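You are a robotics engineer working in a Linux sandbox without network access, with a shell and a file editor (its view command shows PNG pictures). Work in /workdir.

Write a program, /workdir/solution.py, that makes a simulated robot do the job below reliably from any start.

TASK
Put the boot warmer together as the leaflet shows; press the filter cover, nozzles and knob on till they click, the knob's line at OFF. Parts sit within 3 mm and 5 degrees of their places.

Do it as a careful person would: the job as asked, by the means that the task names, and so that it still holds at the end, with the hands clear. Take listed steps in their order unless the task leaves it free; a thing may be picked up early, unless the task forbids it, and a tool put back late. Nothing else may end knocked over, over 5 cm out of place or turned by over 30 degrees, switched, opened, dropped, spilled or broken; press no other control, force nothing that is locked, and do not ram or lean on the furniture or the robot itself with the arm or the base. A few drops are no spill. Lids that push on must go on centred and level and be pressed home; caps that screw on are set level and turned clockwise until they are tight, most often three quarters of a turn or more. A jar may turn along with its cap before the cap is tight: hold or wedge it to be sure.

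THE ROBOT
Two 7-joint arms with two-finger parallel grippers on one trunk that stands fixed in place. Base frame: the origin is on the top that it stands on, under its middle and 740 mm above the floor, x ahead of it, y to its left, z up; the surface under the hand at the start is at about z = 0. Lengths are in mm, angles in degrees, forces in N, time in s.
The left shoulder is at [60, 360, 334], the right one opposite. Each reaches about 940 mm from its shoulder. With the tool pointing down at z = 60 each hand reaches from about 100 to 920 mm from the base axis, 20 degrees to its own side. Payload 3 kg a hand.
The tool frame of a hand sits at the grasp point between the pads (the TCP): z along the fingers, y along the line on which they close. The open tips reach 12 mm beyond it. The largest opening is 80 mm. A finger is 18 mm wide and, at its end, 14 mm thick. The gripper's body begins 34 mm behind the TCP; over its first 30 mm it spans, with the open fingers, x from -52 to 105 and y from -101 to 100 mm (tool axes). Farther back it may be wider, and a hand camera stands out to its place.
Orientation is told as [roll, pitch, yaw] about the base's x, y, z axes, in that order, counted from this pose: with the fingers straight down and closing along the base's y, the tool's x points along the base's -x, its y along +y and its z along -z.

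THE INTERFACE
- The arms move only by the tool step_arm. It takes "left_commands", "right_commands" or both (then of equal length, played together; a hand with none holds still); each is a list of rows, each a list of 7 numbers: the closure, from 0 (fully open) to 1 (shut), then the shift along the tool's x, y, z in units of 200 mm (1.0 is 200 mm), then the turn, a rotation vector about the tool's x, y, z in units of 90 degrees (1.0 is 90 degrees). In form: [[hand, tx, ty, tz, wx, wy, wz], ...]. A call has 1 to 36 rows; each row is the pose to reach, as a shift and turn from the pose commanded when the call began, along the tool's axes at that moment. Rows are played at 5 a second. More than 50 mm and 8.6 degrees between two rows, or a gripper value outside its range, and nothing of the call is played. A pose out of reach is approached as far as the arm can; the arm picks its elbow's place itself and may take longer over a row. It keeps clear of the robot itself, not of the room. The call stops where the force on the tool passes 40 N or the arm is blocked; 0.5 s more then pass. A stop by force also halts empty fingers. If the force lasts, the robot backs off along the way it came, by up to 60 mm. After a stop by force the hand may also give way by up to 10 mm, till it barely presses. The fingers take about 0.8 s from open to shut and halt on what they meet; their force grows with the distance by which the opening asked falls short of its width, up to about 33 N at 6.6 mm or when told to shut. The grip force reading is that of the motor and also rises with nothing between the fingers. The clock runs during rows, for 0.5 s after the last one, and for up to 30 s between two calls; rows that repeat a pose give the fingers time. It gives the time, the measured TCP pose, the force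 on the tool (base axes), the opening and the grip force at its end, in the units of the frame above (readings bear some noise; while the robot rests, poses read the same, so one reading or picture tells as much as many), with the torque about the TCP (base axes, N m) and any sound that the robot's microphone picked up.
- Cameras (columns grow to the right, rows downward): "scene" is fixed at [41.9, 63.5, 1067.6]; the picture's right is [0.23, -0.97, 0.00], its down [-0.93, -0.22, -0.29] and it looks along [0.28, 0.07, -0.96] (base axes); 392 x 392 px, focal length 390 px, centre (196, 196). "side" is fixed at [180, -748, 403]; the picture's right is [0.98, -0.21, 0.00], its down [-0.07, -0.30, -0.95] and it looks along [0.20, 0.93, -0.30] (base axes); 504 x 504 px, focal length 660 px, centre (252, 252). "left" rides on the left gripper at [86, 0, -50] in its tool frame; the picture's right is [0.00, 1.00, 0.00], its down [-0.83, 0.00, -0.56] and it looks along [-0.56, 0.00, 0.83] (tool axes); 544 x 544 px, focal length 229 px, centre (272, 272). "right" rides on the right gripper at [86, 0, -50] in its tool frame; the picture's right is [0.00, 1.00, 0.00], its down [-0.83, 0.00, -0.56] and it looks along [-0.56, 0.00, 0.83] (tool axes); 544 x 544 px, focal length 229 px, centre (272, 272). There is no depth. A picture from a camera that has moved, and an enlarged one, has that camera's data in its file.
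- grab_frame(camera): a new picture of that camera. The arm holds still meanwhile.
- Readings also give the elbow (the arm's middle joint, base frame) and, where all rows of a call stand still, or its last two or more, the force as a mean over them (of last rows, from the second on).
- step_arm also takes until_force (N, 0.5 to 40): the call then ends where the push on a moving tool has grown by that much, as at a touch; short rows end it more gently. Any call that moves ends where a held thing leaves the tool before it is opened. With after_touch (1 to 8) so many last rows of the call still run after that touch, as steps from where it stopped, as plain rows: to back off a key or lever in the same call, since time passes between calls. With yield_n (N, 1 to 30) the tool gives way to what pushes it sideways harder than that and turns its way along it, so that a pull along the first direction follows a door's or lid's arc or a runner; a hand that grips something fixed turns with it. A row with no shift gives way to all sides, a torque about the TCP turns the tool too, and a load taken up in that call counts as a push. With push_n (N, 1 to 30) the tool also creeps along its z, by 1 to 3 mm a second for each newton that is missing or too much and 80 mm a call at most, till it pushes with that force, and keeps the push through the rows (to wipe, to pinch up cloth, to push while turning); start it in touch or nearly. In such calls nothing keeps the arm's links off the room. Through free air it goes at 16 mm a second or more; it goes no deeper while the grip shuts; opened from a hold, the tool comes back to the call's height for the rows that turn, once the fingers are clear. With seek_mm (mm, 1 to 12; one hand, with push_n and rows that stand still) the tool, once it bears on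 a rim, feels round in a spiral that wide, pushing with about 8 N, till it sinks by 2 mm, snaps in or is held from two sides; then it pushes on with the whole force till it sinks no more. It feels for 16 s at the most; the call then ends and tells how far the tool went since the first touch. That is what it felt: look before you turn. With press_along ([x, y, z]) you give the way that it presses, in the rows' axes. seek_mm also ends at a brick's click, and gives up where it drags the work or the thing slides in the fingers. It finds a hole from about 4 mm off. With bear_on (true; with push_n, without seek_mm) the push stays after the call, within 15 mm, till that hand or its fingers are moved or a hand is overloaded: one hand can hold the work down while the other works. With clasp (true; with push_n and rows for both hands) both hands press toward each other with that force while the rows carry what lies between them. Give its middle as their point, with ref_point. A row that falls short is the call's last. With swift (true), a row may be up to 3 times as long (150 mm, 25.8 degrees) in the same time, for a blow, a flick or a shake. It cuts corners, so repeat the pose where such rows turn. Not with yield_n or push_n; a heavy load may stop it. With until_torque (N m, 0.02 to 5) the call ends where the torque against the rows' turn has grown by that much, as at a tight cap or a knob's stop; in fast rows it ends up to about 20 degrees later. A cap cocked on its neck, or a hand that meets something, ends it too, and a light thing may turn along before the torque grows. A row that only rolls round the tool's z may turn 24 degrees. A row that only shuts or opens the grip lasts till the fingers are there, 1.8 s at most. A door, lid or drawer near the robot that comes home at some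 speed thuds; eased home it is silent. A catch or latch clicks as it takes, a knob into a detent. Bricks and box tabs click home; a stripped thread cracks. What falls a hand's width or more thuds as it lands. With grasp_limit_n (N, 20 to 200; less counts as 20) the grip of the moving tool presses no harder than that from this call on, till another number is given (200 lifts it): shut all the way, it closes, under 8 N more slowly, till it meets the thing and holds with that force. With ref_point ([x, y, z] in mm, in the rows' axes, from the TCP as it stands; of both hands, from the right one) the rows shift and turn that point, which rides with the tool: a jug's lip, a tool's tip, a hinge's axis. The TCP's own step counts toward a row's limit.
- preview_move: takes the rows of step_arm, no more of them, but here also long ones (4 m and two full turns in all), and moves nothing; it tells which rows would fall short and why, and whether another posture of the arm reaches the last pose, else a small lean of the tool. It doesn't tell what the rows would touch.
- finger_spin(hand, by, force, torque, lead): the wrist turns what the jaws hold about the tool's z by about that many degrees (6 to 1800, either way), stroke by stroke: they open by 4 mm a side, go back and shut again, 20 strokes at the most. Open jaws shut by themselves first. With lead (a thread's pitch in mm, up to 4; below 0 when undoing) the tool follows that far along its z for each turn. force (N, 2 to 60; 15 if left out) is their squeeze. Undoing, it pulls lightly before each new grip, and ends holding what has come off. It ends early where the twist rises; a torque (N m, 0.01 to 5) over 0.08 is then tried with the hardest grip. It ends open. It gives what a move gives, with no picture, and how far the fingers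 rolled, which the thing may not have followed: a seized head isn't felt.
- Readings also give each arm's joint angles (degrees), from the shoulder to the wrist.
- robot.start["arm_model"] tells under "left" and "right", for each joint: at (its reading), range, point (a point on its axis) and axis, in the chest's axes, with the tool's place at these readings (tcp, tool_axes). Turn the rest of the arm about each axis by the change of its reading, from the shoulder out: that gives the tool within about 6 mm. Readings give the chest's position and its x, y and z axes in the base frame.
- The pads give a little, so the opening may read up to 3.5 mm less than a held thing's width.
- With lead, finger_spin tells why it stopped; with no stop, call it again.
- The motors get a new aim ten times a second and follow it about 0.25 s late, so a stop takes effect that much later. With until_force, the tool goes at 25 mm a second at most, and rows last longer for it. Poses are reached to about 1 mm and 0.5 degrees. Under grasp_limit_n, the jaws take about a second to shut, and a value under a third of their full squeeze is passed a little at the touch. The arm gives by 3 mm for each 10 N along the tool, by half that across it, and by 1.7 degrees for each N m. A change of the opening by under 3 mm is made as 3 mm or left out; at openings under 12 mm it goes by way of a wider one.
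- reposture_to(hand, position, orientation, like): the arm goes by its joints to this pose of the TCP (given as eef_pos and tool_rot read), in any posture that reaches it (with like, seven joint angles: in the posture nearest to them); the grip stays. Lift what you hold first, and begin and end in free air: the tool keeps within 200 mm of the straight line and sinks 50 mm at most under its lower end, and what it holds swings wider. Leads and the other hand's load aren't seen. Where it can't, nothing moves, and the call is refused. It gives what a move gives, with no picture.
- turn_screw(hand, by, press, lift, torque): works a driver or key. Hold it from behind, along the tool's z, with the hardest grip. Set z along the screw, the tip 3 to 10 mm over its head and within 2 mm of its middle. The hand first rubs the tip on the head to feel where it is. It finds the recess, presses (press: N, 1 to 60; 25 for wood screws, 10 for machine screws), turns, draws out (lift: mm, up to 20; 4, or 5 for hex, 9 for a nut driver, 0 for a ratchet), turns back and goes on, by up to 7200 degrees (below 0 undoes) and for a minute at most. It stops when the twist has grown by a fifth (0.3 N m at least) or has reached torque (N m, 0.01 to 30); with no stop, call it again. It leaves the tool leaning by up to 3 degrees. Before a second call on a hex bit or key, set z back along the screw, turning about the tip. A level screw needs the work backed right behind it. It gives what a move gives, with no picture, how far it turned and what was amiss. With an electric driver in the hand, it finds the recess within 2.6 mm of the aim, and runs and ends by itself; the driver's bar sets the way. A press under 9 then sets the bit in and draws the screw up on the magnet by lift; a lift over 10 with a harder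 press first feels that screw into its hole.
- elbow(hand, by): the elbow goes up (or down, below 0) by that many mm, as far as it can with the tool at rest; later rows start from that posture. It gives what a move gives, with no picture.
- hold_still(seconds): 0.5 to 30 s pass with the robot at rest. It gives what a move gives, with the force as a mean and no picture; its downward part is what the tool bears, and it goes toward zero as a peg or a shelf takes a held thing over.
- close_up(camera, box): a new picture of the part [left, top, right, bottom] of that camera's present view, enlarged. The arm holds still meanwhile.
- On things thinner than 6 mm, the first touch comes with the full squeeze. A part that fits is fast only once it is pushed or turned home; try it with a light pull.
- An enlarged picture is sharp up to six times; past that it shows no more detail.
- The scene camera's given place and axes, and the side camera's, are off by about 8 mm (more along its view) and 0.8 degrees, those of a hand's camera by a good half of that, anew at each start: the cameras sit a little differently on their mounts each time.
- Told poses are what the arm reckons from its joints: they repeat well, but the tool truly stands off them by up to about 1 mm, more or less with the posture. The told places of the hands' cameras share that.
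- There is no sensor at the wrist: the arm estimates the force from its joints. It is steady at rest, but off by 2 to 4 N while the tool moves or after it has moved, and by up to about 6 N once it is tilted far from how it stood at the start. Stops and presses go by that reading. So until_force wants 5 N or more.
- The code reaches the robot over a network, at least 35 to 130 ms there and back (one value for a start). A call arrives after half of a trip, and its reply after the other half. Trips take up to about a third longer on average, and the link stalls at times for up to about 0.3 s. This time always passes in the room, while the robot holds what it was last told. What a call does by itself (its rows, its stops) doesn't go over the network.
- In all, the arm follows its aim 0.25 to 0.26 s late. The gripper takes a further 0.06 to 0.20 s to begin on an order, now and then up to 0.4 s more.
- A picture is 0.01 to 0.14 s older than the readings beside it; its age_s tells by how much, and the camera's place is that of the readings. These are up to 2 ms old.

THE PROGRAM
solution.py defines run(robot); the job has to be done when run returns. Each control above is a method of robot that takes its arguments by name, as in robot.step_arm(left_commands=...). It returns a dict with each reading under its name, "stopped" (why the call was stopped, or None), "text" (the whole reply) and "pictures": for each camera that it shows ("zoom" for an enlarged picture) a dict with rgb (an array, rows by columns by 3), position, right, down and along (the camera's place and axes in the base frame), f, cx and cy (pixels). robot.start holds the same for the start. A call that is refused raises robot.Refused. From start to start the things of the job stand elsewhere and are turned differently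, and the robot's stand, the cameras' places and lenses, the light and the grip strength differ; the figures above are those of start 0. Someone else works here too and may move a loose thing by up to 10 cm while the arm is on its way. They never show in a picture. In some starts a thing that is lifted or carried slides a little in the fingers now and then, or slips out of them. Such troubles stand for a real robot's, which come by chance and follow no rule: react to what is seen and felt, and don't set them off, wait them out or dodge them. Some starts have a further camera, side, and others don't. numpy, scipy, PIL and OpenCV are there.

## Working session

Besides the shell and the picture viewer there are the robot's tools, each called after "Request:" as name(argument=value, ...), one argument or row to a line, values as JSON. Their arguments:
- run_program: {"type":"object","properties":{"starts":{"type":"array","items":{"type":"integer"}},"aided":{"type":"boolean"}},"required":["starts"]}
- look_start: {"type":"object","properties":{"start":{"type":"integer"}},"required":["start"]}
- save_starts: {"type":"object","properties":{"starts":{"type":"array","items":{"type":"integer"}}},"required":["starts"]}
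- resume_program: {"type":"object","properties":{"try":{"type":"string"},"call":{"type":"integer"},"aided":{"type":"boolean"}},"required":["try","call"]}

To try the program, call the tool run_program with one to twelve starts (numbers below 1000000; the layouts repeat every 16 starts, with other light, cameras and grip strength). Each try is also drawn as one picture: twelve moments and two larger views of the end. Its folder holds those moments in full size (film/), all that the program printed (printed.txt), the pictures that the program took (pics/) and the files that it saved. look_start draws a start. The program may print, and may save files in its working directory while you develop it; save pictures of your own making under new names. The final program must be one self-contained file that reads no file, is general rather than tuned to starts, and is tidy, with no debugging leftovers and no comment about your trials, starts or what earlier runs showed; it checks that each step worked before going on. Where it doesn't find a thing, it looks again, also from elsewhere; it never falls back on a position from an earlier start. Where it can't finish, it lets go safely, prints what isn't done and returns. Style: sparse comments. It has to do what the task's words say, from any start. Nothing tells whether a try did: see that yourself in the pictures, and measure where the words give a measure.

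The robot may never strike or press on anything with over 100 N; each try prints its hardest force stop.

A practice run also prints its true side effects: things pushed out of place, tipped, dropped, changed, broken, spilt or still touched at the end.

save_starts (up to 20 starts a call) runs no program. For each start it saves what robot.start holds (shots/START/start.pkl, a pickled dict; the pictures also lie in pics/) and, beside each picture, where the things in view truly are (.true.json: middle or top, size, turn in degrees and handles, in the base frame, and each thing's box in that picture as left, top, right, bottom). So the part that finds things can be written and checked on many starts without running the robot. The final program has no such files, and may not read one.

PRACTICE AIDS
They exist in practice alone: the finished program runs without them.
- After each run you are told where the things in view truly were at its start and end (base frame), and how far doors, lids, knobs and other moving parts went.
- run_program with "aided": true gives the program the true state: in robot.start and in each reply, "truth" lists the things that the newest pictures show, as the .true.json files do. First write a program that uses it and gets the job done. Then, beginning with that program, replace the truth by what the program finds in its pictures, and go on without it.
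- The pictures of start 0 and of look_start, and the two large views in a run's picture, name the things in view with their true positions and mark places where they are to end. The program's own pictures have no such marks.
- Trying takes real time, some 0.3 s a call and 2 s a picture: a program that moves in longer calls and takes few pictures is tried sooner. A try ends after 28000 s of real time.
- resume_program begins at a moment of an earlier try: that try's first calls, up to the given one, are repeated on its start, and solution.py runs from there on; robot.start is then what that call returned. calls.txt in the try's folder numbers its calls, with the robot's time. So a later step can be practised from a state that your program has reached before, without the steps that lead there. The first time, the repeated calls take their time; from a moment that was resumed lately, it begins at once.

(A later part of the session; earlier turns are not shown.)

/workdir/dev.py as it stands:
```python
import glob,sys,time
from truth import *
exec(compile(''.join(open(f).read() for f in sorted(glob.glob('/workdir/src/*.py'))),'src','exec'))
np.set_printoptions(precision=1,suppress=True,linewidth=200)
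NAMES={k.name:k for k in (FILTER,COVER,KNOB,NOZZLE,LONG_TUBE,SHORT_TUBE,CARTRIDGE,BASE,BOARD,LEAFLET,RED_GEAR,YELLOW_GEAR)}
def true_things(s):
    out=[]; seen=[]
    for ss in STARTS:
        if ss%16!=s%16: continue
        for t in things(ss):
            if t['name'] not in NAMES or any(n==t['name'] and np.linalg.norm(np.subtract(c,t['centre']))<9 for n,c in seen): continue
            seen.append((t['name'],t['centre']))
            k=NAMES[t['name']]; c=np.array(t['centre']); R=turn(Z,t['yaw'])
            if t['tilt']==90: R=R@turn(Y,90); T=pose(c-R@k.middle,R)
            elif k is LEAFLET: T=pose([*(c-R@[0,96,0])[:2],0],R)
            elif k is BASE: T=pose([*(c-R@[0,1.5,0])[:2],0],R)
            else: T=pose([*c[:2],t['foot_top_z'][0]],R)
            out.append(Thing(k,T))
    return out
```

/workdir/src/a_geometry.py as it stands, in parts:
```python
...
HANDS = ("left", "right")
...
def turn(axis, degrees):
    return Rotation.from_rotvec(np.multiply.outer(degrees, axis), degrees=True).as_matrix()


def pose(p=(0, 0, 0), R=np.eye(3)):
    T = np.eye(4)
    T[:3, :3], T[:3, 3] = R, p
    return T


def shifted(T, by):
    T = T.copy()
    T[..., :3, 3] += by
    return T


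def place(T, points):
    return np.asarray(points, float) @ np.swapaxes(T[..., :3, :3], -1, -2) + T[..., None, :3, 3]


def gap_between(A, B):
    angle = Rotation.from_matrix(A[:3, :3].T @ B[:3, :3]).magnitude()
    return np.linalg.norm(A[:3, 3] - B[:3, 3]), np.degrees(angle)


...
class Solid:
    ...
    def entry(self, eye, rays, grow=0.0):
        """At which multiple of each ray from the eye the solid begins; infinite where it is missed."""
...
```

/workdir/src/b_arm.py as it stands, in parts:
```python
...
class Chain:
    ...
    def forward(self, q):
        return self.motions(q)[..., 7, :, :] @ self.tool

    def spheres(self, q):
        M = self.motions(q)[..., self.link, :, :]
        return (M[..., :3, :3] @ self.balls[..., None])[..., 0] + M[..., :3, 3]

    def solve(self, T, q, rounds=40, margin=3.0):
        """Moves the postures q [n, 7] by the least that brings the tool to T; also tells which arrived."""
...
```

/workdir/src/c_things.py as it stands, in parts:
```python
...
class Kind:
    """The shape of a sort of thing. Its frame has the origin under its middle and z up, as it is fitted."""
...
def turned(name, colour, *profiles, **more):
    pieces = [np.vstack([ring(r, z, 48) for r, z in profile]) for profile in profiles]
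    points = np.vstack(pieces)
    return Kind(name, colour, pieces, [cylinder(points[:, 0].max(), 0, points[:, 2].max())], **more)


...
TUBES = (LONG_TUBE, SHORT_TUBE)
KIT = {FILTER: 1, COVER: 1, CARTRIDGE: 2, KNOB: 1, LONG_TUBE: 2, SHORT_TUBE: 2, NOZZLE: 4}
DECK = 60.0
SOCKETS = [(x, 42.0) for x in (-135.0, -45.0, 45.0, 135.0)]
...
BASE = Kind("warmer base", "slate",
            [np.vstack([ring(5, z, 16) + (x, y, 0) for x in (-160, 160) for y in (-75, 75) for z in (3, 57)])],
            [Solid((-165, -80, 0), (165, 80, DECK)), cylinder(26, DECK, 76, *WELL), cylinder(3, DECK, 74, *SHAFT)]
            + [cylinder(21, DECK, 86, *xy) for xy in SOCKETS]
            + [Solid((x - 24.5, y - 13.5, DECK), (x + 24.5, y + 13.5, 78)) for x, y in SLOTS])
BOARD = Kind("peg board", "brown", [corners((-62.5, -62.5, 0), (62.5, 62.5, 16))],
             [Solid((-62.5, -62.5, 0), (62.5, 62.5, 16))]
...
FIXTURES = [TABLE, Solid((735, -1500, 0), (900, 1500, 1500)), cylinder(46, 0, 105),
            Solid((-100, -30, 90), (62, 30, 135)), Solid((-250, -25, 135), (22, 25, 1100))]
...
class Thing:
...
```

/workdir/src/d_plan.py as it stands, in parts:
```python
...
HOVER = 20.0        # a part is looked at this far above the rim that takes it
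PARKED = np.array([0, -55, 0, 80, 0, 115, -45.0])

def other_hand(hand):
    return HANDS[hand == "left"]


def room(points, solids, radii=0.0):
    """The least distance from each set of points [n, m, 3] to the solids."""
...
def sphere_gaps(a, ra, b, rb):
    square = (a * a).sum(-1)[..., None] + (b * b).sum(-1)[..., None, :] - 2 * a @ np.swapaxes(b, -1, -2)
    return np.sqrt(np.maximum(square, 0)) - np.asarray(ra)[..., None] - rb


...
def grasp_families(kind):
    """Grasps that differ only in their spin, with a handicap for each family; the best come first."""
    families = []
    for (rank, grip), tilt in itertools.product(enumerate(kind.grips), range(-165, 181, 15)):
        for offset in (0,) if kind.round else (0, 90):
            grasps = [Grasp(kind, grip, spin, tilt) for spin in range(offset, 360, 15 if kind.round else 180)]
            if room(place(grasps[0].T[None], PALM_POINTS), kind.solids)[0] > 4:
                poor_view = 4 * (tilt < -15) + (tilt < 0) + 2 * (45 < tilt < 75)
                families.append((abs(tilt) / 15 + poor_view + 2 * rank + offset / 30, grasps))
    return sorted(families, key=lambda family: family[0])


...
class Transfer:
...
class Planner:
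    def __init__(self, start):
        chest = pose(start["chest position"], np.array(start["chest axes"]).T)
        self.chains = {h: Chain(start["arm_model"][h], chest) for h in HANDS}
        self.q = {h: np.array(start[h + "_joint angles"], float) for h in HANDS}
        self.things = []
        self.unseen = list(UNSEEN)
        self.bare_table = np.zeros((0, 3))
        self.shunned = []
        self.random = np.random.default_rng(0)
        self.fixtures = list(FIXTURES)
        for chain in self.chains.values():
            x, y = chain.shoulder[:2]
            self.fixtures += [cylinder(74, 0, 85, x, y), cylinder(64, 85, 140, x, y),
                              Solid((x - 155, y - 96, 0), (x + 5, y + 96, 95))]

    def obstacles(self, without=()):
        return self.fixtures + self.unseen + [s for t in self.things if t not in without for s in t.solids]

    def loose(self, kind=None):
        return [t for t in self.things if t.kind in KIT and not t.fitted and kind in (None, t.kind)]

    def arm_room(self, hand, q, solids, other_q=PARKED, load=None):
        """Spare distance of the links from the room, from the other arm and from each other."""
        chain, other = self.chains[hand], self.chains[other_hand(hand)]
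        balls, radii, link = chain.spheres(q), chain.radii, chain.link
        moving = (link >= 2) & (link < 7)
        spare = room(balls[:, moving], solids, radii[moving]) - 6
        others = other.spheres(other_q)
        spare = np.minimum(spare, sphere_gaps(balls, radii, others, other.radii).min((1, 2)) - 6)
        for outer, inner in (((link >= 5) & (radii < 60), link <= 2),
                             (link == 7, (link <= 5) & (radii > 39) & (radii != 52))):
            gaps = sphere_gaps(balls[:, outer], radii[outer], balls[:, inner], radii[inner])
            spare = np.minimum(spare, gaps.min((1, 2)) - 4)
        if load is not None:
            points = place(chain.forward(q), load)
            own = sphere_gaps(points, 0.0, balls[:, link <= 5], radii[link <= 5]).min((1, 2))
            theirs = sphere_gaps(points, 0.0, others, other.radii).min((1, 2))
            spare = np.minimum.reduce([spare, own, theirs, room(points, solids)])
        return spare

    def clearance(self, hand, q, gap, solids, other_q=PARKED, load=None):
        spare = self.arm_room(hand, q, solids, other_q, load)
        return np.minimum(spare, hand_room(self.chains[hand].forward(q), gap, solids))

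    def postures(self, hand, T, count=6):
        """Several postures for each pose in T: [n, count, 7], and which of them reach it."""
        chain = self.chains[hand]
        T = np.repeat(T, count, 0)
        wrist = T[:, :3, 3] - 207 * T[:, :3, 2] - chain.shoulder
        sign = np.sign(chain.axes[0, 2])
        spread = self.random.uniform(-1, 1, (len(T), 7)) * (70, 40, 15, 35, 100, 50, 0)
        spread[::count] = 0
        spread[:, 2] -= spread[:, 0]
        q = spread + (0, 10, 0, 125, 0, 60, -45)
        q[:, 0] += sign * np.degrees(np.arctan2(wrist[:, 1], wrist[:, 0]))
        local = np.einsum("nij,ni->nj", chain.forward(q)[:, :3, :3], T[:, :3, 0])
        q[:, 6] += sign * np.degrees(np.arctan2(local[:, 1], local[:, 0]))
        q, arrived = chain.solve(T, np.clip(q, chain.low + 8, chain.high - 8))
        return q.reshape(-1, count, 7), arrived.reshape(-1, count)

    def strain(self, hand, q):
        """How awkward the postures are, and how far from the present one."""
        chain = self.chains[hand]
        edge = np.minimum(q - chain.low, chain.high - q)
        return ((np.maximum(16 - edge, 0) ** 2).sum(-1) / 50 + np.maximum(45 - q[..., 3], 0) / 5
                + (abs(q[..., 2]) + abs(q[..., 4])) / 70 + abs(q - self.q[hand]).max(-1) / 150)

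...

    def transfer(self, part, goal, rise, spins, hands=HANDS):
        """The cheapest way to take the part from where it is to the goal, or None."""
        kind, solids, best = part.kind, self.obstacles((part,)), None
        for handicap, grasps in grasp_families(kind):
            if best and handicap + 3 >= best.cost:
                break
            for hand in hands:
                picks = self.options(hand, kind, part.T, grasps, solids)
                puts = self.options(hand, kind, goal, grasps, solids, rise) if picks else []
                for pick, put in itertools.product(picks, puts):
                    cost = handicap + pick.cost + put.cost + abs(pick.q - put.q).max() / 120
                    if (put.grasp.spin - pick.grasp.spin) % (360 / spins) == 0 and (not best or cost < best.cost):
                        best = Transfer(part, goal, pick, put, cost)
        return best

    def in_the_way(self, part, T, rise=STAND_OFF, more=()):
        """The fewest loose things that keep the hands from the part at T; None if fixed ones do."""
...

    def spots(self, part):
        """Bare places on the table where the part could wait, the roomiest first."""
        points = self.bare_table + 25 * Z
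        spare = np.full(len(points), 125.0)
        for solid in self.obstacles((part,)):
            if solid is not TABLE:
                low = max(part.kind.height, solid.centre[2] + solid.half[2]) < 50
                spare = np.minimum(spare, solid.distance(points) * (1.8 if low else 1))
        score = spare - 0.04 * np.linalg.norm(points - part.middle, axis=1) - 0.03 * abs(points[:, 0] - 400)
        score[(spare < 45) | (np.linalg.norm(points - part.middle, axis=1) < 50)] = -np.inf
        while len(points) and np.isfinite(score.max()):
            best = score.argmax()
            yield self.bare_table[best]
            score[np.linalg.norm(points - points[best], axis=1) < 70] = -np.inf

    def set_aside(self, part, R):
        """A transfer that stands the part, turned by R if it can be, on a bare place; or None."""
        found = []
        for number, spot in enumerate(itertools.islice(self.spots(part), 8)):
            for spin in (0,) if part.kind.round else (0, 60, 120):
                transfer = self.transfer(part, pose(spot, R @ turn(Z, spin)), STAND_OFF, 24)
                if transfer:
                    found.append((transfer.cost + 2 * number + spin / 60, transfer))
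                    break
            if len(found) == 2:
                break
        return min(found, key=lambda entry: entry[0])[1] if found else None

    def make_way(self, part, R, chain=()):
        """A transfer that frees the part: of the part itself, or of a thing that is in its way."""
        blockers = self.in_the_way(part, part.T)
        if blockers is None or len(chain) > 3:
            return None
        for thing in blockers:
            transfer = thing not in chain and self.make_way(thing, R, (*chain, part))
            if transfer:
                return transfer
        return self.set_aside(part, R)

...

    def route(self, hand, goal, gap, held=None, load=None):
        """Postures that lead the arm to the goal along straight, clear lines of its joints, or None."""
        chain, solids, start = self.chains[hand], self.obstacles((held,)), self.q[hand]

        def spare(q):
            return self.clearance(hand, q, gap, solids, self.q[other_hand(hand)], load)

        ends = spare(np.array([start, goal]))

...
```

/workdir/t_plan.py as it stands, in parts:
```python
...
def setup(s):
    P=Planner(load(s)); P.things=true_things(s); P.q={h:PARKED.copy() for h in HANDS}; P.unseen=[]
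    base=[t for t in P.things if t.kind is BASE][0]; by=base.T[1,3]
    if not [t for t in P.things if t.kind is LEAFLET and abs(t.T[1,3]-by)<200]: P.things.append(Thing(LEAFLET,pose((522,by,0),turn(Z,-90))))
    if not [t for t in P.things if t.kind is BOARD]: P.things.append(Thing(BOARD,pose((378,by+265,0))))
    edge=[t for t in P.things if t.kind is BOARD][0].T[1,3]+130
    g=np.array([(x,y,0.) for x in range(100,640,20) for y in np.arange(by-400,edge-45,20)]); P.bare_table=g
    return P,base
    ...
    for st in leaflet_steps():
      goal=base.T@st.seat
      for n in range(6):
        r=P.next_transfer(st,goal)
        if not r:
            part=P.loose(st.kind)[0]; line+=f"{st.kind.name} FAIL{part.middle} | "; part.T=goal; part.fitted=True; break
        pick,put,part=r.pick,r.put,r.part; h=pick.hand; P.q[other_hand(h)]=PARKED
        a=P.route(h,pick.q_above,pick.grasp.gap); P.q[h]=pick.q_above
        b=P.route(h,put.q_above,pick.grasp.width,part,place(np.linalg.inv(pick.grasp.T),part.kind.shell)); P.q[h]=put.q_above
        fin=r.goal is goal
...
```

```bash
cd /workdir
python3 - <<'E'
s=open('src/d_plan.py').read()
s=s.replace("PARKED = np.array([0, -55, 0, 80, 0, 115, -45.0])","SLIDE = 40.0        # the base may be slid this far to make room for a hand\nPARKED = {\"left\": np.array([40, -55, 0, 80, 0, 115, -45.0]), \"right\": np.array([0, -55, 0, 80, 0, 115, -45.0])}")
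s=s.replace("""        self.things = []
""","""        self.things = []
        self.base = self.home = None
""")
s=s.replace("""        self.fixtures = list(FIXTURES)
        for chain""","""        self.fixtures = list(FIXTURES)
        self.trunk = np.array([(*chain.shoulder[:2], z) for chain in self.chains.values() for z in (30, 70, 110, 150)])
        for chain""")
s=s.replace("def arm_room(self, hand, q, solids, other_q=PARKED, load=None):","def arm_room(self, hand, q, solids, other_q=None, load=None):")
s=s.replace("def clearance(self, hand, q, gap, solids, other_q=PARKED, load=None):","def clearance(self, hand, q, gap, solids, other_q=None, load=None):")
s=s.replace("""        others = other.spheres(other_q)
        spare = np.minimum(spare, sphere_gaps(balls, radii, others, other.radii).min((1, 2)) - 6)
""","""        others = other.spheres(PARKED[other_hand(hand)] if other_q is None else other_q)
        spare = np.minimum(spare, sphere_gaps(balls, radii, others, other.radii).min((1, 2)) - 16)
        spare = np.minimum(spare, sphere_gaps(balls[:, link == 7], radii[link == 7], self.trunk, 102).min((1, 2)))
""")
s=s.replace("""    def spots(self, part):
        \"\"\"Bare places on the table where the part could wait, the roomiest first.\"\"\"""","""    def spots(self, part, avoid):
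        \"\"\"Bare places on the table where the part could wait, the roomiest first.\"\"\"""")
s=s.replace("""        score[(spare < 45)""","""        for thing in avoid:
            score -= np.maximum(270 - np.linalg.norm(points - thing.middle, axis=1), 0)
        score[(spare < 45)""")
s=s.replace("def set_aside(self, part, R):","def set_aside(self, part, avoid):").replace("\"\"\"A transfer that stands the part, turned by R if it can be, on a bare place; or None.\"\"\"","\"\"\"A transfer that stands the part on a bare place away from the things to avoid, or None.\"\"\"")
s=s.replace("self.spots(part), 8","self.spots(part, avoid), 8").replace("pose(spot, R @ turn(Z, spin))","pose(spot, self.base.T[:3, :3] @ turn(Z, spin))")
a=s.index("    def make_way("); b=s.index("    def route(")
s=s[:a]+'''    def slide_base(self, part, waiting):
        """A slide of the base that lets a hand get at the part, or the move that has to come before it."""
        base, before = self.base, self.base.T
        for angle in (0, -35, 35, -70, 70):
            base.T = goal = shifted(self.home, SLIDE * turn(Z, angle) @ X)
            frees = gap_between(goal, before)[0] > 15 and self.in_the_way(part, part.T) is not None
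            base.T = before
            struck = [t for t in self.things if t is not base and not t.fitted
                      and room(place(goal, BASE.shell)[None], t.solids)[0] < 5]
            if not frees or any(t.kind not in KIT or t in waiting for t in struck):
                continue
            if struck:
                return self.make_way(struck[0], (*waiting, part))
            shift, options = goal[:3, 3] - before[:3, 3], []
            for hand, xy in itertools.product(HANDS, SOCKETS):
                grasps = grasp_families(COLLAR)[0][1]
                for option in self.options(hand, COLLAR, before @ pose((*xy, DECK)), grasps, self.obstacles()):
                    chain = self.chains[hand]
                    ends = np.array([option.q, option.q_above])
                    ends, ok = chain.solve(shifted(chain.forward(ends), shift), ends, 12)
                    if ok.all() and self.clearance(hand, ends, option.grasp.gap, self.obstacles((base,))).min() > 5:
                        options.append((option.cost + abs(xy[0]) / 20, xy, option))
            if options:
                cost, xy, option = min(options, key=lambda entry: entry[0])
                collar = Thing(COLLAR, before @ pose((*xy, DECK)))
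                return Transfer(collar, shifted(collar.T, shift), option, None, cost)
        return None

    def make_way(self, part, waiting=()):
        """A move that frees the part: of the part itself, of a thing in its way, or of the base."""
        if len(waiting) > 3:
            return None
        blockers = self.in_the_way(part, part.T)
        if blockers is None:
            return self.slide_base(part, waiting)
        for thing in blockers:
            if transfer := thing not in waiting and self.make_way(thing, (*waiting, part)):
                return transfer
        return self.set_aside(part, waiting)

    def next_transfer(self, step, seat):
        """What to move next for this step: its part to the seat, or something out of the way."""
        parts, rise = self.loose(step.kind), step.depth + HOVER
        if step.kind in TUBES:
            fitted = Thing(step.kind, seat)
            for thing in self.loose():
                near = np.linalg.norm((thing.middle - fitted.middle)[:2]) < 170
                if near and self.in_the_way(thing, thing.T, more=fitted.solids) is None:
                    if thing in parts:
                        parts = [thing]
                    elif transfer := self.make_way(thing, (fitted,)):
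                        return transfer
        direct = [t for t in (self.transfer(part, seat, rise, step.kind.spins) for part in parts) if t]
        if direct:
            return min(direct, key=lambda t: t.cost)
        for thing in self.in_the_way(parts[0], seat, rise) or []:
            if transfer := self.make_way(thing, (Thing(step.kind, seat),)):
                return transfer
        return next(filter(None, map(self.make_way, parts)), None)

'''+s[b:]
open('src/d_plan.py','w').write(s)
s=open('src/c_things.py').read()
s=s.replace("BOARD = Kind(",'COLLAR = turned("socket", "slate", [(21, 0), (21, 26)], grips=((14, 9),))\nBOARD = Kind(')
open('src/c_things.py','w').write(s)
s=open('t_plan.py').read()
s=s.replace("P.q={h:PARKED.copy() for h in HANDS}","P.q=dict(PARKED)").replace("P.q[other_hand(h)]=PARKED\n","P.q[other_hand(h)]=PARKED[other_hand(h)]\n").replace("by=base.T[1,3]","by=base.T[1,3]; P.base=base; P.home=base.T")
s=s.replace("      goal=base.T@st.seat\n      for n in range(6):\n","      for n in range(8):\n        goal=base.T@st.seat\n")
s=s.replace("        b=P.route(h,put","        if part.kind is COLLAR:\n            d=r.goal[:3,3]-part.T[:3,3]; base.T=shifted(base.T,d); line+=f'SLIDE {d[:2]} {h[0]} c{r.cost:.0f} {bool(a)} | '; continue\n        b=P.route(h,put")
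open('t_plan.py','w').write(s)
E
export OMP_NUM_THREADS=1; (timeout 570 python3 t_plan.py 10 0 2 4 6 8 12 14 > /tmp/w0.txt 2>&1 &  timeout 570 python3 t_plan.py 9 11 5 1 3 7 13 15 > /tmp/w1.txt 2>&1; wait); cat /tmp/w0.txt /tmp/w1.txt
```

```text
== 10: tube ASIDE[478. 373.][580. 655.] l0 c2 | SLIDE [40.  0.] r c8 True | filt ASIDE[207. 335.][260.  15.] l45 c23 | filt r0 c7 | cove r0 c5 | cart r-30 c22 | tube ASIDE[162. 541.][200. -85.] l30 c10 | tube ASIDE[125. 469.][200. 215.] l60 c19 | tube ASIDE[206. 617.][580. -85.] l15 c5 | cart l45 c17 | knob r0 c8 | tube l0 c2 | tube r15 c5 | tube r0 c2 | tube l0 c2 | nozz l0 c3 | nozz r0 c4 | nozz l0 c10 | nozz l0 c12 |  76
== 0: filt r0 c13 | cove r0 c7 | cart r0 c12 | cart r0 c11 | knob l15 c16 | tube l0 c3 | tube l45 c9 | tube r0 c2 | tube l0 c2 | nozz l0 c3 | nozz l0 c3 | nozz r0 c6 | nozz r0 c5 |  30
== 2: filt r30 c12 | cove r0 c9 | cart l30 c16 | tube ASIDE[277. 420.][140. 155.] r-15 c6 | cart l45 c17 | knob l0 c9 | tube l0 c2 | tube r0 c4 | tube l15 c7 | SLIDE [40.  0.] r c12 True | tube r-45 c28 | nozz r0 c3 | nozz r0 c3 | nozz r0 c2 | nozz l15 c6 |  41
== 4: filt r0 c15 | cove r0 c5 | cart l30 c15 | tube ASIDE[240. 439.][160. 193.] l45 c14 | cart l15F c22 | knob r0 c11 | tube l0 c2 | tube l60 c17 | tube r0 c2 | tube r0 c5 | nozz r0 c3 | nozz l0 c4 | nozz r0 c7 | nozz r-15 c8 |  48
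== 6: filt l30 c15 | cove r-15 c14 | cart l30 c14 | cart l30 c16 | knob r0 c7 | tube l0 c1 | tube l45 c12 | tube l15 c3 | tube l0 c2 | nozz r0 c4 | nozz r0 c3 | nozz l30 c10 | nozz l30 c10 |  36
== 8: filt r15 c11 | cove r0 c4 | cart l0 c10 | tube ASIDE[233. 189.][ 560. -236.] r0 c2 | cart r-15 c20 | knob l0 c7 | tube l0 c2 | tube r0 c2 | tube l30 c7 | tube r30 c7 | nozz r0 c3 | nozz l0 c4 | nozz l0 c3 | nozz l15 c7 |  35
== 12: filt r30 c15 | cove l0 c7 | cart r-15 c18 | cart l45 c22 | knob l0 c6 | tube r0 c2 | tube r-15 c9 | tube l0 c4 | tube r-15 c12 | nozz l0 c4 | nozz l0 c4 | nozz r0 c6 | nozz r0 c4 |  34
== 14: filt r0 c7 | cove l0 c6 | cart r0 c6 | cart r15 c14 | knob r0 c8 | tube l0 c1 | tube r-15 c8 | tube l30 c6 | tube r45 c15 | nozz r0 c3 | nozz l0 c4 | nozz l0 c3 | nozz r0 c7 |  33
== 9: air filter FAIL[217. 393.  12.] | cove r30 c22 | cart l30 c16 | cart l-15 c17 | knob r0 c8 | tube l0 c2 | tube l45 c10 | tube l30 c7 | tube l75 c20 | nozz r0 c4 | nozz r0 c5 | nozz r15 c6 | nozz l30 c9 |  50
== 11: tube ASIDE[485. 182.][ 580. -129.] r0 c1 | tube ASIDE[485. 380.][620. 551.] l0 c1 | SLIDE [40.  0.] l c7 True | filt r-15 c17 | cove r0 c6 | cart r30 c22 | cart l-30 c33 | knob l0 c9 | tube l0 c1 | tube l-15 c4 | tube l0 c3 | tube l0 c1 | nozz l0 c3 | nozz l0 c3 | nozz l0 c3 | nozz l15 c6 |  38
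== 5: cart ASIDE[483. 369.][ 400. -149.] l0 c13 | SLIDE [40.  0.] l c7 True | filt r-30 c22 | cove r0 c6 | cart r0 c5 | cart l45 c21 | knob r0 c9 | tube l30 c9 | tube l60 c20 | tube l0 c3 | tube r30 c8 | nozz r0 c3 | nozz l0 c4 | nozz l0 c3 | nozz l0 c4 |  39
== 1: filt l0 c9 | cove l15 c9 | cart r0 c12 | tube ASIDE[272. 324.][140. 115.] r0 c4 | tube ASIDE[205. 487.][580. 455.] l45 c10 | tube ASIDE[379. 412.][ 260. -285.] l15 c4 | cart ASIDE[198. 390.][240. 455.] l60 c29 | cart l45 c20 | knob l0 c9 | tube l0 c1 | tube r0 c4 | tube l0 c4 | tube l0 c1 | nozz l0 c3 | nozz r0 c4 | nozz r0 c3 | nozz r0 c8 |  50
== 3: filt r15 c11 | cove r0 c7 | cart r0 c10 | tube ASIDE[342. 489.][580. 452.] l15 c4 | cart l60 c23 | knob l0 c14 | tube r0 c2 | tube l60 c19 | tube l0 c3 | tube r0 c6 | nozz r0 c3 | nozz r0 c3 | nozz l0 c4 | nozz l0 c5 |  26
== 7: filt r0 c9 | cove r0 c6 | cart r15 c17 | cart r15 c21 | knob l-30F c30 | tube l0 c1 | tube r-90 c32 | tube l0 c4 | tube r45 c14 | nozz l0 c4 | nozz r0 c5 | nozz l15 c7 | nozz r15 c8 |  40
== 13: filt r15 c11 | cove l0 c8 | SLIDE [40.  0.] l c7 True | tube ASIDE[192. 251.][ 520. -225.] r0 c3 | nozz ASIDE[ 409. -110.][ 380. -285.] l15 c7 | SLIDE [-26.3 -37.6] l c8 True | cart r-30 c26 | tube ASIDE[456. 414.][160.  75.] l15 c4 | cart l15 c15 | knob l0 c8 | tube l0 c1 | tube r15 c4 | tube l15 c4 | tube r90 c34 | nozz l0 c4 | nozz l0 c3 | nozz r0 c4 | nozz l0 c5 |  83
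== 15: filt r15 c15 NOROUTE(False, True) | cove r0 c5 | cart r0 c13 | cart l-15 c20 | knob l0 c6 | tube r0 c2 | tube r-15 c7 | tube l0 c4 | tube l30 c9 | nozz l0 c3 | nozz l0 c3 | nozz l0 c3 | nozz r0 c4 |  29
```

```bash
cd /workdir; python3 - <<'E'
s=open('src/d_plan.py').read()
s=s.replace("SLIDE = 40.0 ","SLIDE = 43.0 ")
s=s.replace("""    for (rank, grip), tilt in itertools.product(enumerate(kind.grips), range(-165, 181, 15)):""","""    tilts = [*range(-165, 181, 15), -7.5, 7.5, 22.5, 37.5, 52.5]
    for (rank, grip), tilt in itertools.product(enumerate(kind.grips), tilts):""")
s=s.replace("""                families.append((abs(tilt) / 15 + poor_view + 2 * rank + offset / 30, grasps))""","""                families.append((abs(tilt) / 15 + poor_view + 2 * rank + offset / 30 + 3 * (tilt % 15 > 0), grasps))""")
a=s.index("    def postures("); b=s.index("        local = np.einsum")
s=s[:a]+'''    def postures(self, hand, T):
        """Postures with the elbow swung this way and that for each pose in T, and which of them reach it."""
        chain, count = self.chains[hand], len(SWINGS)
        wrist = T[:, :3, 3] - 207 * T[:, :3, 2] - chain.shoulder
        sign = np.sign(chain.axes[0, 2])
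        q = np.tile([(swing, 25, -swing, 125, swing / 2, 55, -45.0) for swing in SWINGS], (len(T), 1))
        q[:, 0] += np.repeat(sign * np.degrees(np.arctan2(wrist[:, 1], wrist[:, 0])), count)
        T = np.repeat(T, count, 0)
'''+s[b:]
s=s.replace("PARKED = {","SWINGS = (0, -22, 22, -45, 45, -70, 70)\nPARKED = {")
s=s.replace("+ (abs(q[..., 2]) + abs(q[..., 4])) / 70 + abs(q - self.q[hand]).max(-1) / 150)","+ (abs(q[..., 2]) + abs(q[..., 4])) / 70 + np.maximum(abs(q[..., 4]) - 100, 0) / 4\n                + abs(q - self.q[hand]).max(-1) / 150)")
s=s.replace("def transfer(self, part, goal, rise, spins, hands=HANDS):","def transfer(self, part, goal, rise, spins, fitting=False):")
s=s.replace("""            for hand in hands:
                picks""","""            if fitting and not -15 <= grasps[0].tilt <= 90:
                continue
            for hand in HANDS:
                picks""")
s=s.replace("self.transfer(part, seat, rise, step.kind.spins)","self.transfer(part, seat, rise, step.kind.spins, True)").replace("[:2]) < 170","[:2]) < 260")
open('src/d_plan.py','w').write(s)
E
export OMP_NUM_THREADS=1; (timeout 570 python3 t_plan.py 10 2 4 7 > /tmp/w0.txt 2>&1 &  timeout 570 python3 t_plan.py 9 13 15 11 5 > /tmp/w1.txt 2>&1; wait); cat /tmp/w0.txt /tmp/w1.txt
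```

```text
== 10: tube ASIDE[478. 373.][580. 655.] l0 c2 | SLIDE [43.  0.] r c8 True | filt ASIDE[207. 335.][120. 135.] r-30 c24 | filt r15 c11 | cove r0 c5 | cart l45 c23 | tube ASIDE[162. 541.][200. 215.] l45 c10 | tube ASIDE[125. 469.][200. -85.] l60 c20 | tube ASIDE[206. 617.][580. -85.] l15 c5 | cart l45 c17 | knob r0 c9 | tube l0 c2 | tube r15 c5 | tube r0 c2 | tube l0 c2 | nozz l0 c3 | nozz r0 c4 | nozz l0 c10 | nozz l0 c12 |  83
== 2: filt r30 c12 | cove r0 c9 | cart l30 c16 | tube ASIDE[277. 420.][140. 155.] r-15 c7 | cart l45 c17 | knob l0 c9 | tube l0 c2 | tube ASIDE[184. 357.][180. 535.] l52.5 c26 | tube r15 c5 | tube l15 c7 | tube l30 c9 | nozz l0 c3 | nozz l0 c3 | nozz r0 c4 | nozz l15 c7 |  47
== 4: filt r0 c15 | cove r0 c5 | cart l30 c15 | tube ASIDE[352. 582.][ 140. -107.] l0 c2 | cart l30 c14 | knob r0 c11 | tube l0 c2 | tube l60 c18 | tube r0 c10 | tube r30 c9 | nozz r0 c3 | nozz l0 c4 | nozz r0 c7 | nozz r-15 c7 |  63
== 7: filt r0 c9 | cove l0 c6 | cart r15 c18 | cart r15 c20 | knob ASIDE[68. 57.][140. 115.] r37.5 c19 | knob r0 c8 | tube r0 c1 | tube ASIDE[329. 459.][ 480. -265.] r90 c25 | tube r0 c1 | tube l0 c4 | tube r45 c15 | nozz l0 c4 | nozz r0 c5 | nozz l15 c7 | nozz r15 c8 |  57
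== 9: SLIDE [43.  0.] r c8 True | filt r30 c21 | cove r-15 c12 | cart l15 c12 | cart l-15 c15 | knob r0 c8 | tube l0 c1 | tube l45 c10 | tube l30 c7 | tube l75 c20 | nozz l0 c4 | nozz l15 c6 | nozz l15 c7 | nozz l45 c13 |  54
== 13: filt r15 c11 | cove l0 c8 | cart l22.5 c24 | SLIDE [43.  0.] l c7 True | tube ASIDE[192. 251.][ 520. -225.] r0 c3 | charcoal cartridge FAIL[203. 347.  21.] | knob l0 c7 | tube l0 c1 | tube r0 c1 | tube l15 c4 | tube r90 c31 | nozz l0 c4 | nozz l0 c3 | nozz l0 c4 | nozz r-15 c8 |  58
== 15: filt r0 c15 | cove r0 c6 | cart r0 c13 | cart l-15 c20 | knob l0 c6 | tube r0 c2 | tube r-15 c7 | tube l0 c4 | tube l30 c9 | nozz l0 c3 | nozz l0 c3 | nozz l0 c3 | nozz r0 c4 |  27
== 11: tube ASIDE[485. 182.][ 580. -129.] r0 c1 | tube ASIDE[485. 380.][620. 551.] l0 c2 | SLIDE [43.  0.] l c7 True | filt r-15 c16 | cove r0 c5 | cart r0 c11 | cart l60 c46 | knob l0 c9 | tube l0 c1 | tube l15 c3 | tube l0 c3 | tube l0 c2 | nozz l0 c3 | nozz l0 c3 | nozz l0 c3 | nozz l15 c6 |  39
== 5: cart ASIDE[483. 369.][ 400. -149.] l0 c13 | SLIDE [43.  0.] l c7 True | filt ASIDE[186. 305.][180.  -9.] r-30 c20 | filt r0 c8 | cove r0 c6 | cart r0 c6 | cart l45 c21 | knob r0 c9 | tube l30 c9 | tube l60 c20 | tube l0 c3 | tube r30 c8 | nozz r0 c3 | nozz l0 c4 | nozz l0 c3 | nozz l0 c4 |  50
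```

```bash
cd /workdir && ls && wc -l src/*.py && cat src/a_geometry.py src/b_arm.py
```

```text
__pycache__
build.sh
cal0.pkl
dev.py
dump.py
exp
fitdim.py
lib0.py
mont.py
pics
probe_data.pkl
rect.py
runs
shots
solution.py
src
start0
t_col.py
t_hard.py
t_overlay.py
t_plan.py
t_probe.py
t_probe2.py
t_probe3.py
t_probe4.py
t_why.py
t_why2.py
tile.py
truth.py
  103 src/a_geometry.py
  103 src/b_arm.py
  105 src/c_things.py
  360 src/d_plan.py
  671 total
"""Assembles the boot warmer in the leaflet's order, with both arms and their hand cameras."""
import functools
import itertools

import cv2
import numpy as np
from scipy.ndimage import gaussian_filter1d, map_coordinates
from scipy.optimize import least_squares
from scipy.sparse.csgraph import dijkstra
from scipy.spatial.transform import Rotation

X, Y, Z = np.eye(3)
TOOL_DOWN = np.diag([-1.0, 1.0, -1.0])
HANDS = ("left", "right")


# ---------------------------------------------------------------- geometry

def unit(v):
    v = np.asarray(v, float)
    return v / np.maximum(np.linalg.norm(v, axis=-1, keepdims=True), 1e-9)


def turn(axis, degrees):
    return Rotation.from_rotvec(np.multiply.outer(degrees, axis), degrees=True).as_matrix()


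def pose(p=(0, 0, 0), R=np.eye(3)):
    T = np.eye(4)
    T[:3, :3], T[:3, 3] = R, p
    return T


def shifted(T, by):
    T = T.copy()
    T[..., :3, 3] += by
    return T


def place(T, points):
    return np.asarray(points, float) @ np.swapaxes(T[..., :3, :3], -1, -2) + T[..., None, :3, 3]


def gap_between(A, B):
    angle = Rotation.from_matrix(A[:3, :3].T @ B[:3, :3]).magnitude()
    return np.linalg.norm(A[:3, 3] - B[:3, 3]), np.degrees(angle)


def ring(r, z, n=36):
    a = np.arange(n) * 2 * np.pi / n
    return np.stack([r * np.cos(a), r * np.sin(a), np.full(n, float(z))], 1)


def corners(low, high):
    return np.array(list(itertools.product(*zip(low, high))), float)


def skin(low, high, spacing):
    """Points over the surface of a box."""
    axes = [np.linspace(a, b, max(2, int(np.ceil((b - a) / spacing)) + 1)) for a, b in zip(low, high)]
    grid = np.stack(np.meshgrid(*axes), -1).reshape(-1, 3)
    return grid[((grid == low) | (grid == high)).any(1)]


class Solid:
    """A box, or a cylinder along its own z."""

    def __init__(self, low, high, round_=False, T=np.eye(4)):
        self.low, self.high, self.round = np.array(low, float), np.array(high, float), round_
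        self.T, self.half = T, (self.high - self.low) / 2
        self.R = T[:3, :3]
        self.centre = T[:3, 3] + self.R @ (self.low + self.half)
        self.reach = np.linalg.norm(self.half)

    def at(self, T):
        return Solid(self.low, self.high, self.round, T @ self.T)

    def distance(self, points):
        p = (points - self.centre) @ self.R
        if self.round:
            d = np.stack([np.hypot(p[..., 0], p[..., 1]) - self.half[0], abs(p[..., 2]) - self.half[2]], -1)
        else:
            d = abs(p) - self.half
        return np.linalg.norm(np.maximum(d, 0), axis=-1) + np.minimum(d.max(-1), 0)

    def entry(self, eye, rays, grow=0.0):
        """At which multiple of each ray from the eye the solid begins; infinite where it is missed."""
        o, d = (eye - self.centre) @ self.R, rays @ self.R
        d = np.where(abs(d) < 1e-9, 1e-9, d)
        half = self.half + grow
        t = np.stack([(-half - o) / d, (half - o) / d])
        enter, leave = t.min(0).max(-1), t.max(0).min(-1)
        if self.round:
            a, b = d[..., 0] ** 2 + d[..., 1] ** 2, d[..., :2] @ o[:2]
            root = np.sqrt(np.maximum(b * b - a * (o[:2] @ o[:2] - half[0] ** 2), 0))
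            enter, leave = np.maximum(enter, (-b - root) / a), np.minimum(leave, (-b + root) / a)
        return np.where((enter < leave) & (leave > 0), enter, np.inf)


def cylinder(r, z0, z1, x=0.0, y=0.0):
    return Solid((x - r, y - r, z0), (x + r, y + r, z1), True)


# ---------------------------------------------------------------- the arms' shape and kinematics

PALM = [Solid((-23, -101, -62), (23, 101, -33)), Solid((-32, -104, -104), (32, 104, -62)),
        Solid((-53, -24, -82), (-25, 24, -41)), Solid((72, -15, -83), (110, 15, -46)),
        Solid((30, -7, -110), (80, 7, -68)), Solid((-45, -100, -158), (45, 90, -104))]
PALM_POINTS = np.vstack([skin(s.low, s.high, 14 if s.high[2] > -50 else 22) for s in PALM])


def fingers(gap):
    sections = [(-6, 12, 0, 14, 9), (-16, -6, 6, 20, 10), (-34, -16, 11, 26, 11)]
    return [Solid((-w, min(s * (gap / 2 + a), s * (gap / 2 + b)), z0), (w, max(s * (gap / 2 + a), s * (gap / 2 + b)), z1))
            for z0, z1, a, b, w in sections for s in (-1, 1)]


def finger_points(gap):
    return np.vstack([skin(s.low, s.high, 9.5) for s in fingers(gap)])


class Chain:
    """Kinematics of one arm, for whole batches of postures, and spheres that cover its links."""

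    def __init__(self, model, chest):
        self.rest = np.array(model["at"], float)
        self.low, self.high = np.array(model["range"], float).T
        self.points = place(chest, model["point"])
        self.axes = unit(np.array(model["axis"]) @ chest[:3, :3].T)
        tool = Rotation.from_matrix(np.array(model["tool_axes"]).T).as_matrix()
        self.tool = chest @ pose(model["tcp"], tool)
        self.shoulder = self.points[0]
        cross = np.cross(np.eye(3), self.axes[:, None])
        self.skew, self.skew2 = cross, cross @ cross
        self.cover_links()

    def cover_links(self):
        shoulder, upper, elbow, wrist, flange = self.points[[0, 2, 3, 4, 6]]
        a2, a4, a6 = self.axes[[1, 3, 5]]
        up = unit(upper - shoulder)
        fore = self.axes[4] * np.sign(self.axes[4] @ (wrist - elbow))
        down = self.tool[:3, 2]
        neck = flange - down * ((flange - wrist) @ down)
        rods = [(0, shoulder - 200 * Z, shoulder, 60, 5), (1, shoulder - 72 * a2, shoulder + 72 * a2, 60, 4),
                (1, shoulder - 70 * Z - 35 * a2, shoulder - 70 * Z - 35 * a2, 62, 1),
                (2, shoulder + 70 * up + 35 * a2, shoulder + 260 * up, 62, 5),
                (3, elbow - 55 * a4, elbow + 55 * a4, 60, 3), (3, upper - 50 * up, elbow, 58, 3),
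                (4, elbow, wrist - 300 * fore, 60, 3), (5, wrist - 280 * fore, wrist - 215 * fore, 60, 3),
                (5, wrist - 170 * fore + 55 * a6, wrist - 50 * fore + 85 * a6, 40, 5),
                (5, wrist + 5 * a6, wrist + 82 * a6, 52, 3), (6, wrist, neck, 54, 3),
                (6, neck - 35 * down, neck + 62 * down, 50, 4)]
        self.link = np.concatenate([[rod[0]] * rod[4] for rod in rods])
        self.balls = np.vstack([np.linspace(a, b, n) for _, a, b, _, n in rods])
        self.radii = np.concatenate([[float(rod[3])] * rod[4] for rod in rods])
        hand = [(0, y, z, 40) for y in (-72, -25, 25, 72) for z in (-68, -122)]
        hand += [(91, 0, -64, 26), (55, 0, -85, 20), (-38, 0, -62, 30), (0, -42, -10, 28), (0, 42, -10, 28)]
        hand = np.array(hand, float)
        self.link = np.concatenate([self.link, [7] * len(hand)])
        self.balls = np.vstack([self.balls, place(self.tool, hand[:, :3])])
        self.radii = np.concatenate([self.radii, hand[:, 3]])

    def motions(self, q):
        """How each link has moved from rest: [..., 8, 4, 4]."""
        angle = np.radians(q - self.rest)[..., None, None]
        R = np.eye(3) + np.sin(angle) * self.skew + (1 - np.cos(angle)) * self.skew2
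        step = np.zeros(R.shape[:-2] + (4, 4))
        step[..., :3, :3], step[..., 3, 3] = R, 1
        step[..., :3, 3] = self.points - (R @ self.points[..., None])[..., 0]
        out = [np.broadcast_to(np.eye(4), step.shape[:-3] + (4, 4))]
        for j in range(7):
            out.append(out[-1] @ step[..., j, :, :])
        return np.stack(out, -3)

    def forward(self, q):
        return self.motions(q)[..., 7, :, :] @ self.tool

    def spheres(self, q):
        M = self.motions(q)[..., self.link, :, :]
        return (M[..., :3, :3] @ self.balls[..., None])[..., 0] + M[..., :3, 3]

    def solve(self, T, q, rounds=40, margin=3.0):
        """Moves the postures q [n, 7] by the least that brings the tool to T; also tells which arrived."""
        q, T = np.array(q, float), np.broadcast_to(T, (len(q), 4, 4))
        arrived, busy = np.zeros(len(q), bool), np.arange(len(q))
        for _ in range(rounds):
            M = self.motions(q[busy])
            now = M[:, 7] @ self.tool
            spin = Rotation.from_matrix(T[busy, :3, :3] @ now[:, :3, :3].transpose(0, 2, 1)).as_rotvec()
            error = np.hstack([(T[busy, :3, 3] - now[:, :3, 3]) / 300, spin])
            done = np.linalg.norm(error, axis=1) < 1e-3
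            arrived[busy[done]] = True
            busy, M, now, error = busy[~done], M[~done, :7], now[~done], error[~done]
            if not len(busy):
                break
            axes = (M[..., :3, :3] @ self.axes[..., None])[..., 0]
            points = (M[..., :3, :3] @ self.points[..., None])[..., 0] + M[..., :3, 3]
            Jt = np.concatenate([np.cross(axes, now[:, None, :3, 3] - points) / 300, axes], -1)
            stuck = (q[busy] <= self.low + margin) | (q[busy] >= self.high - margin)
            Jt = Jt * np.where(stuck, 0.3, 1.0)[..., None]
            step = Jt @ np.linalg.solve(Jt.transpose(0, 2, 1) @ Jt + 2e-3 * np.eye(6), error[..., None])
            step = np.degrees(step[..., 0]) * np.where(stuck, 0.3, 1.0)
            step /= np.maximum(abs(step).max(1, keepdims=True) / 25, 1)
            q[busy] = np.clip(q[busy] + step, self.low + margin, self.high - margin)
        return q, arrived
```

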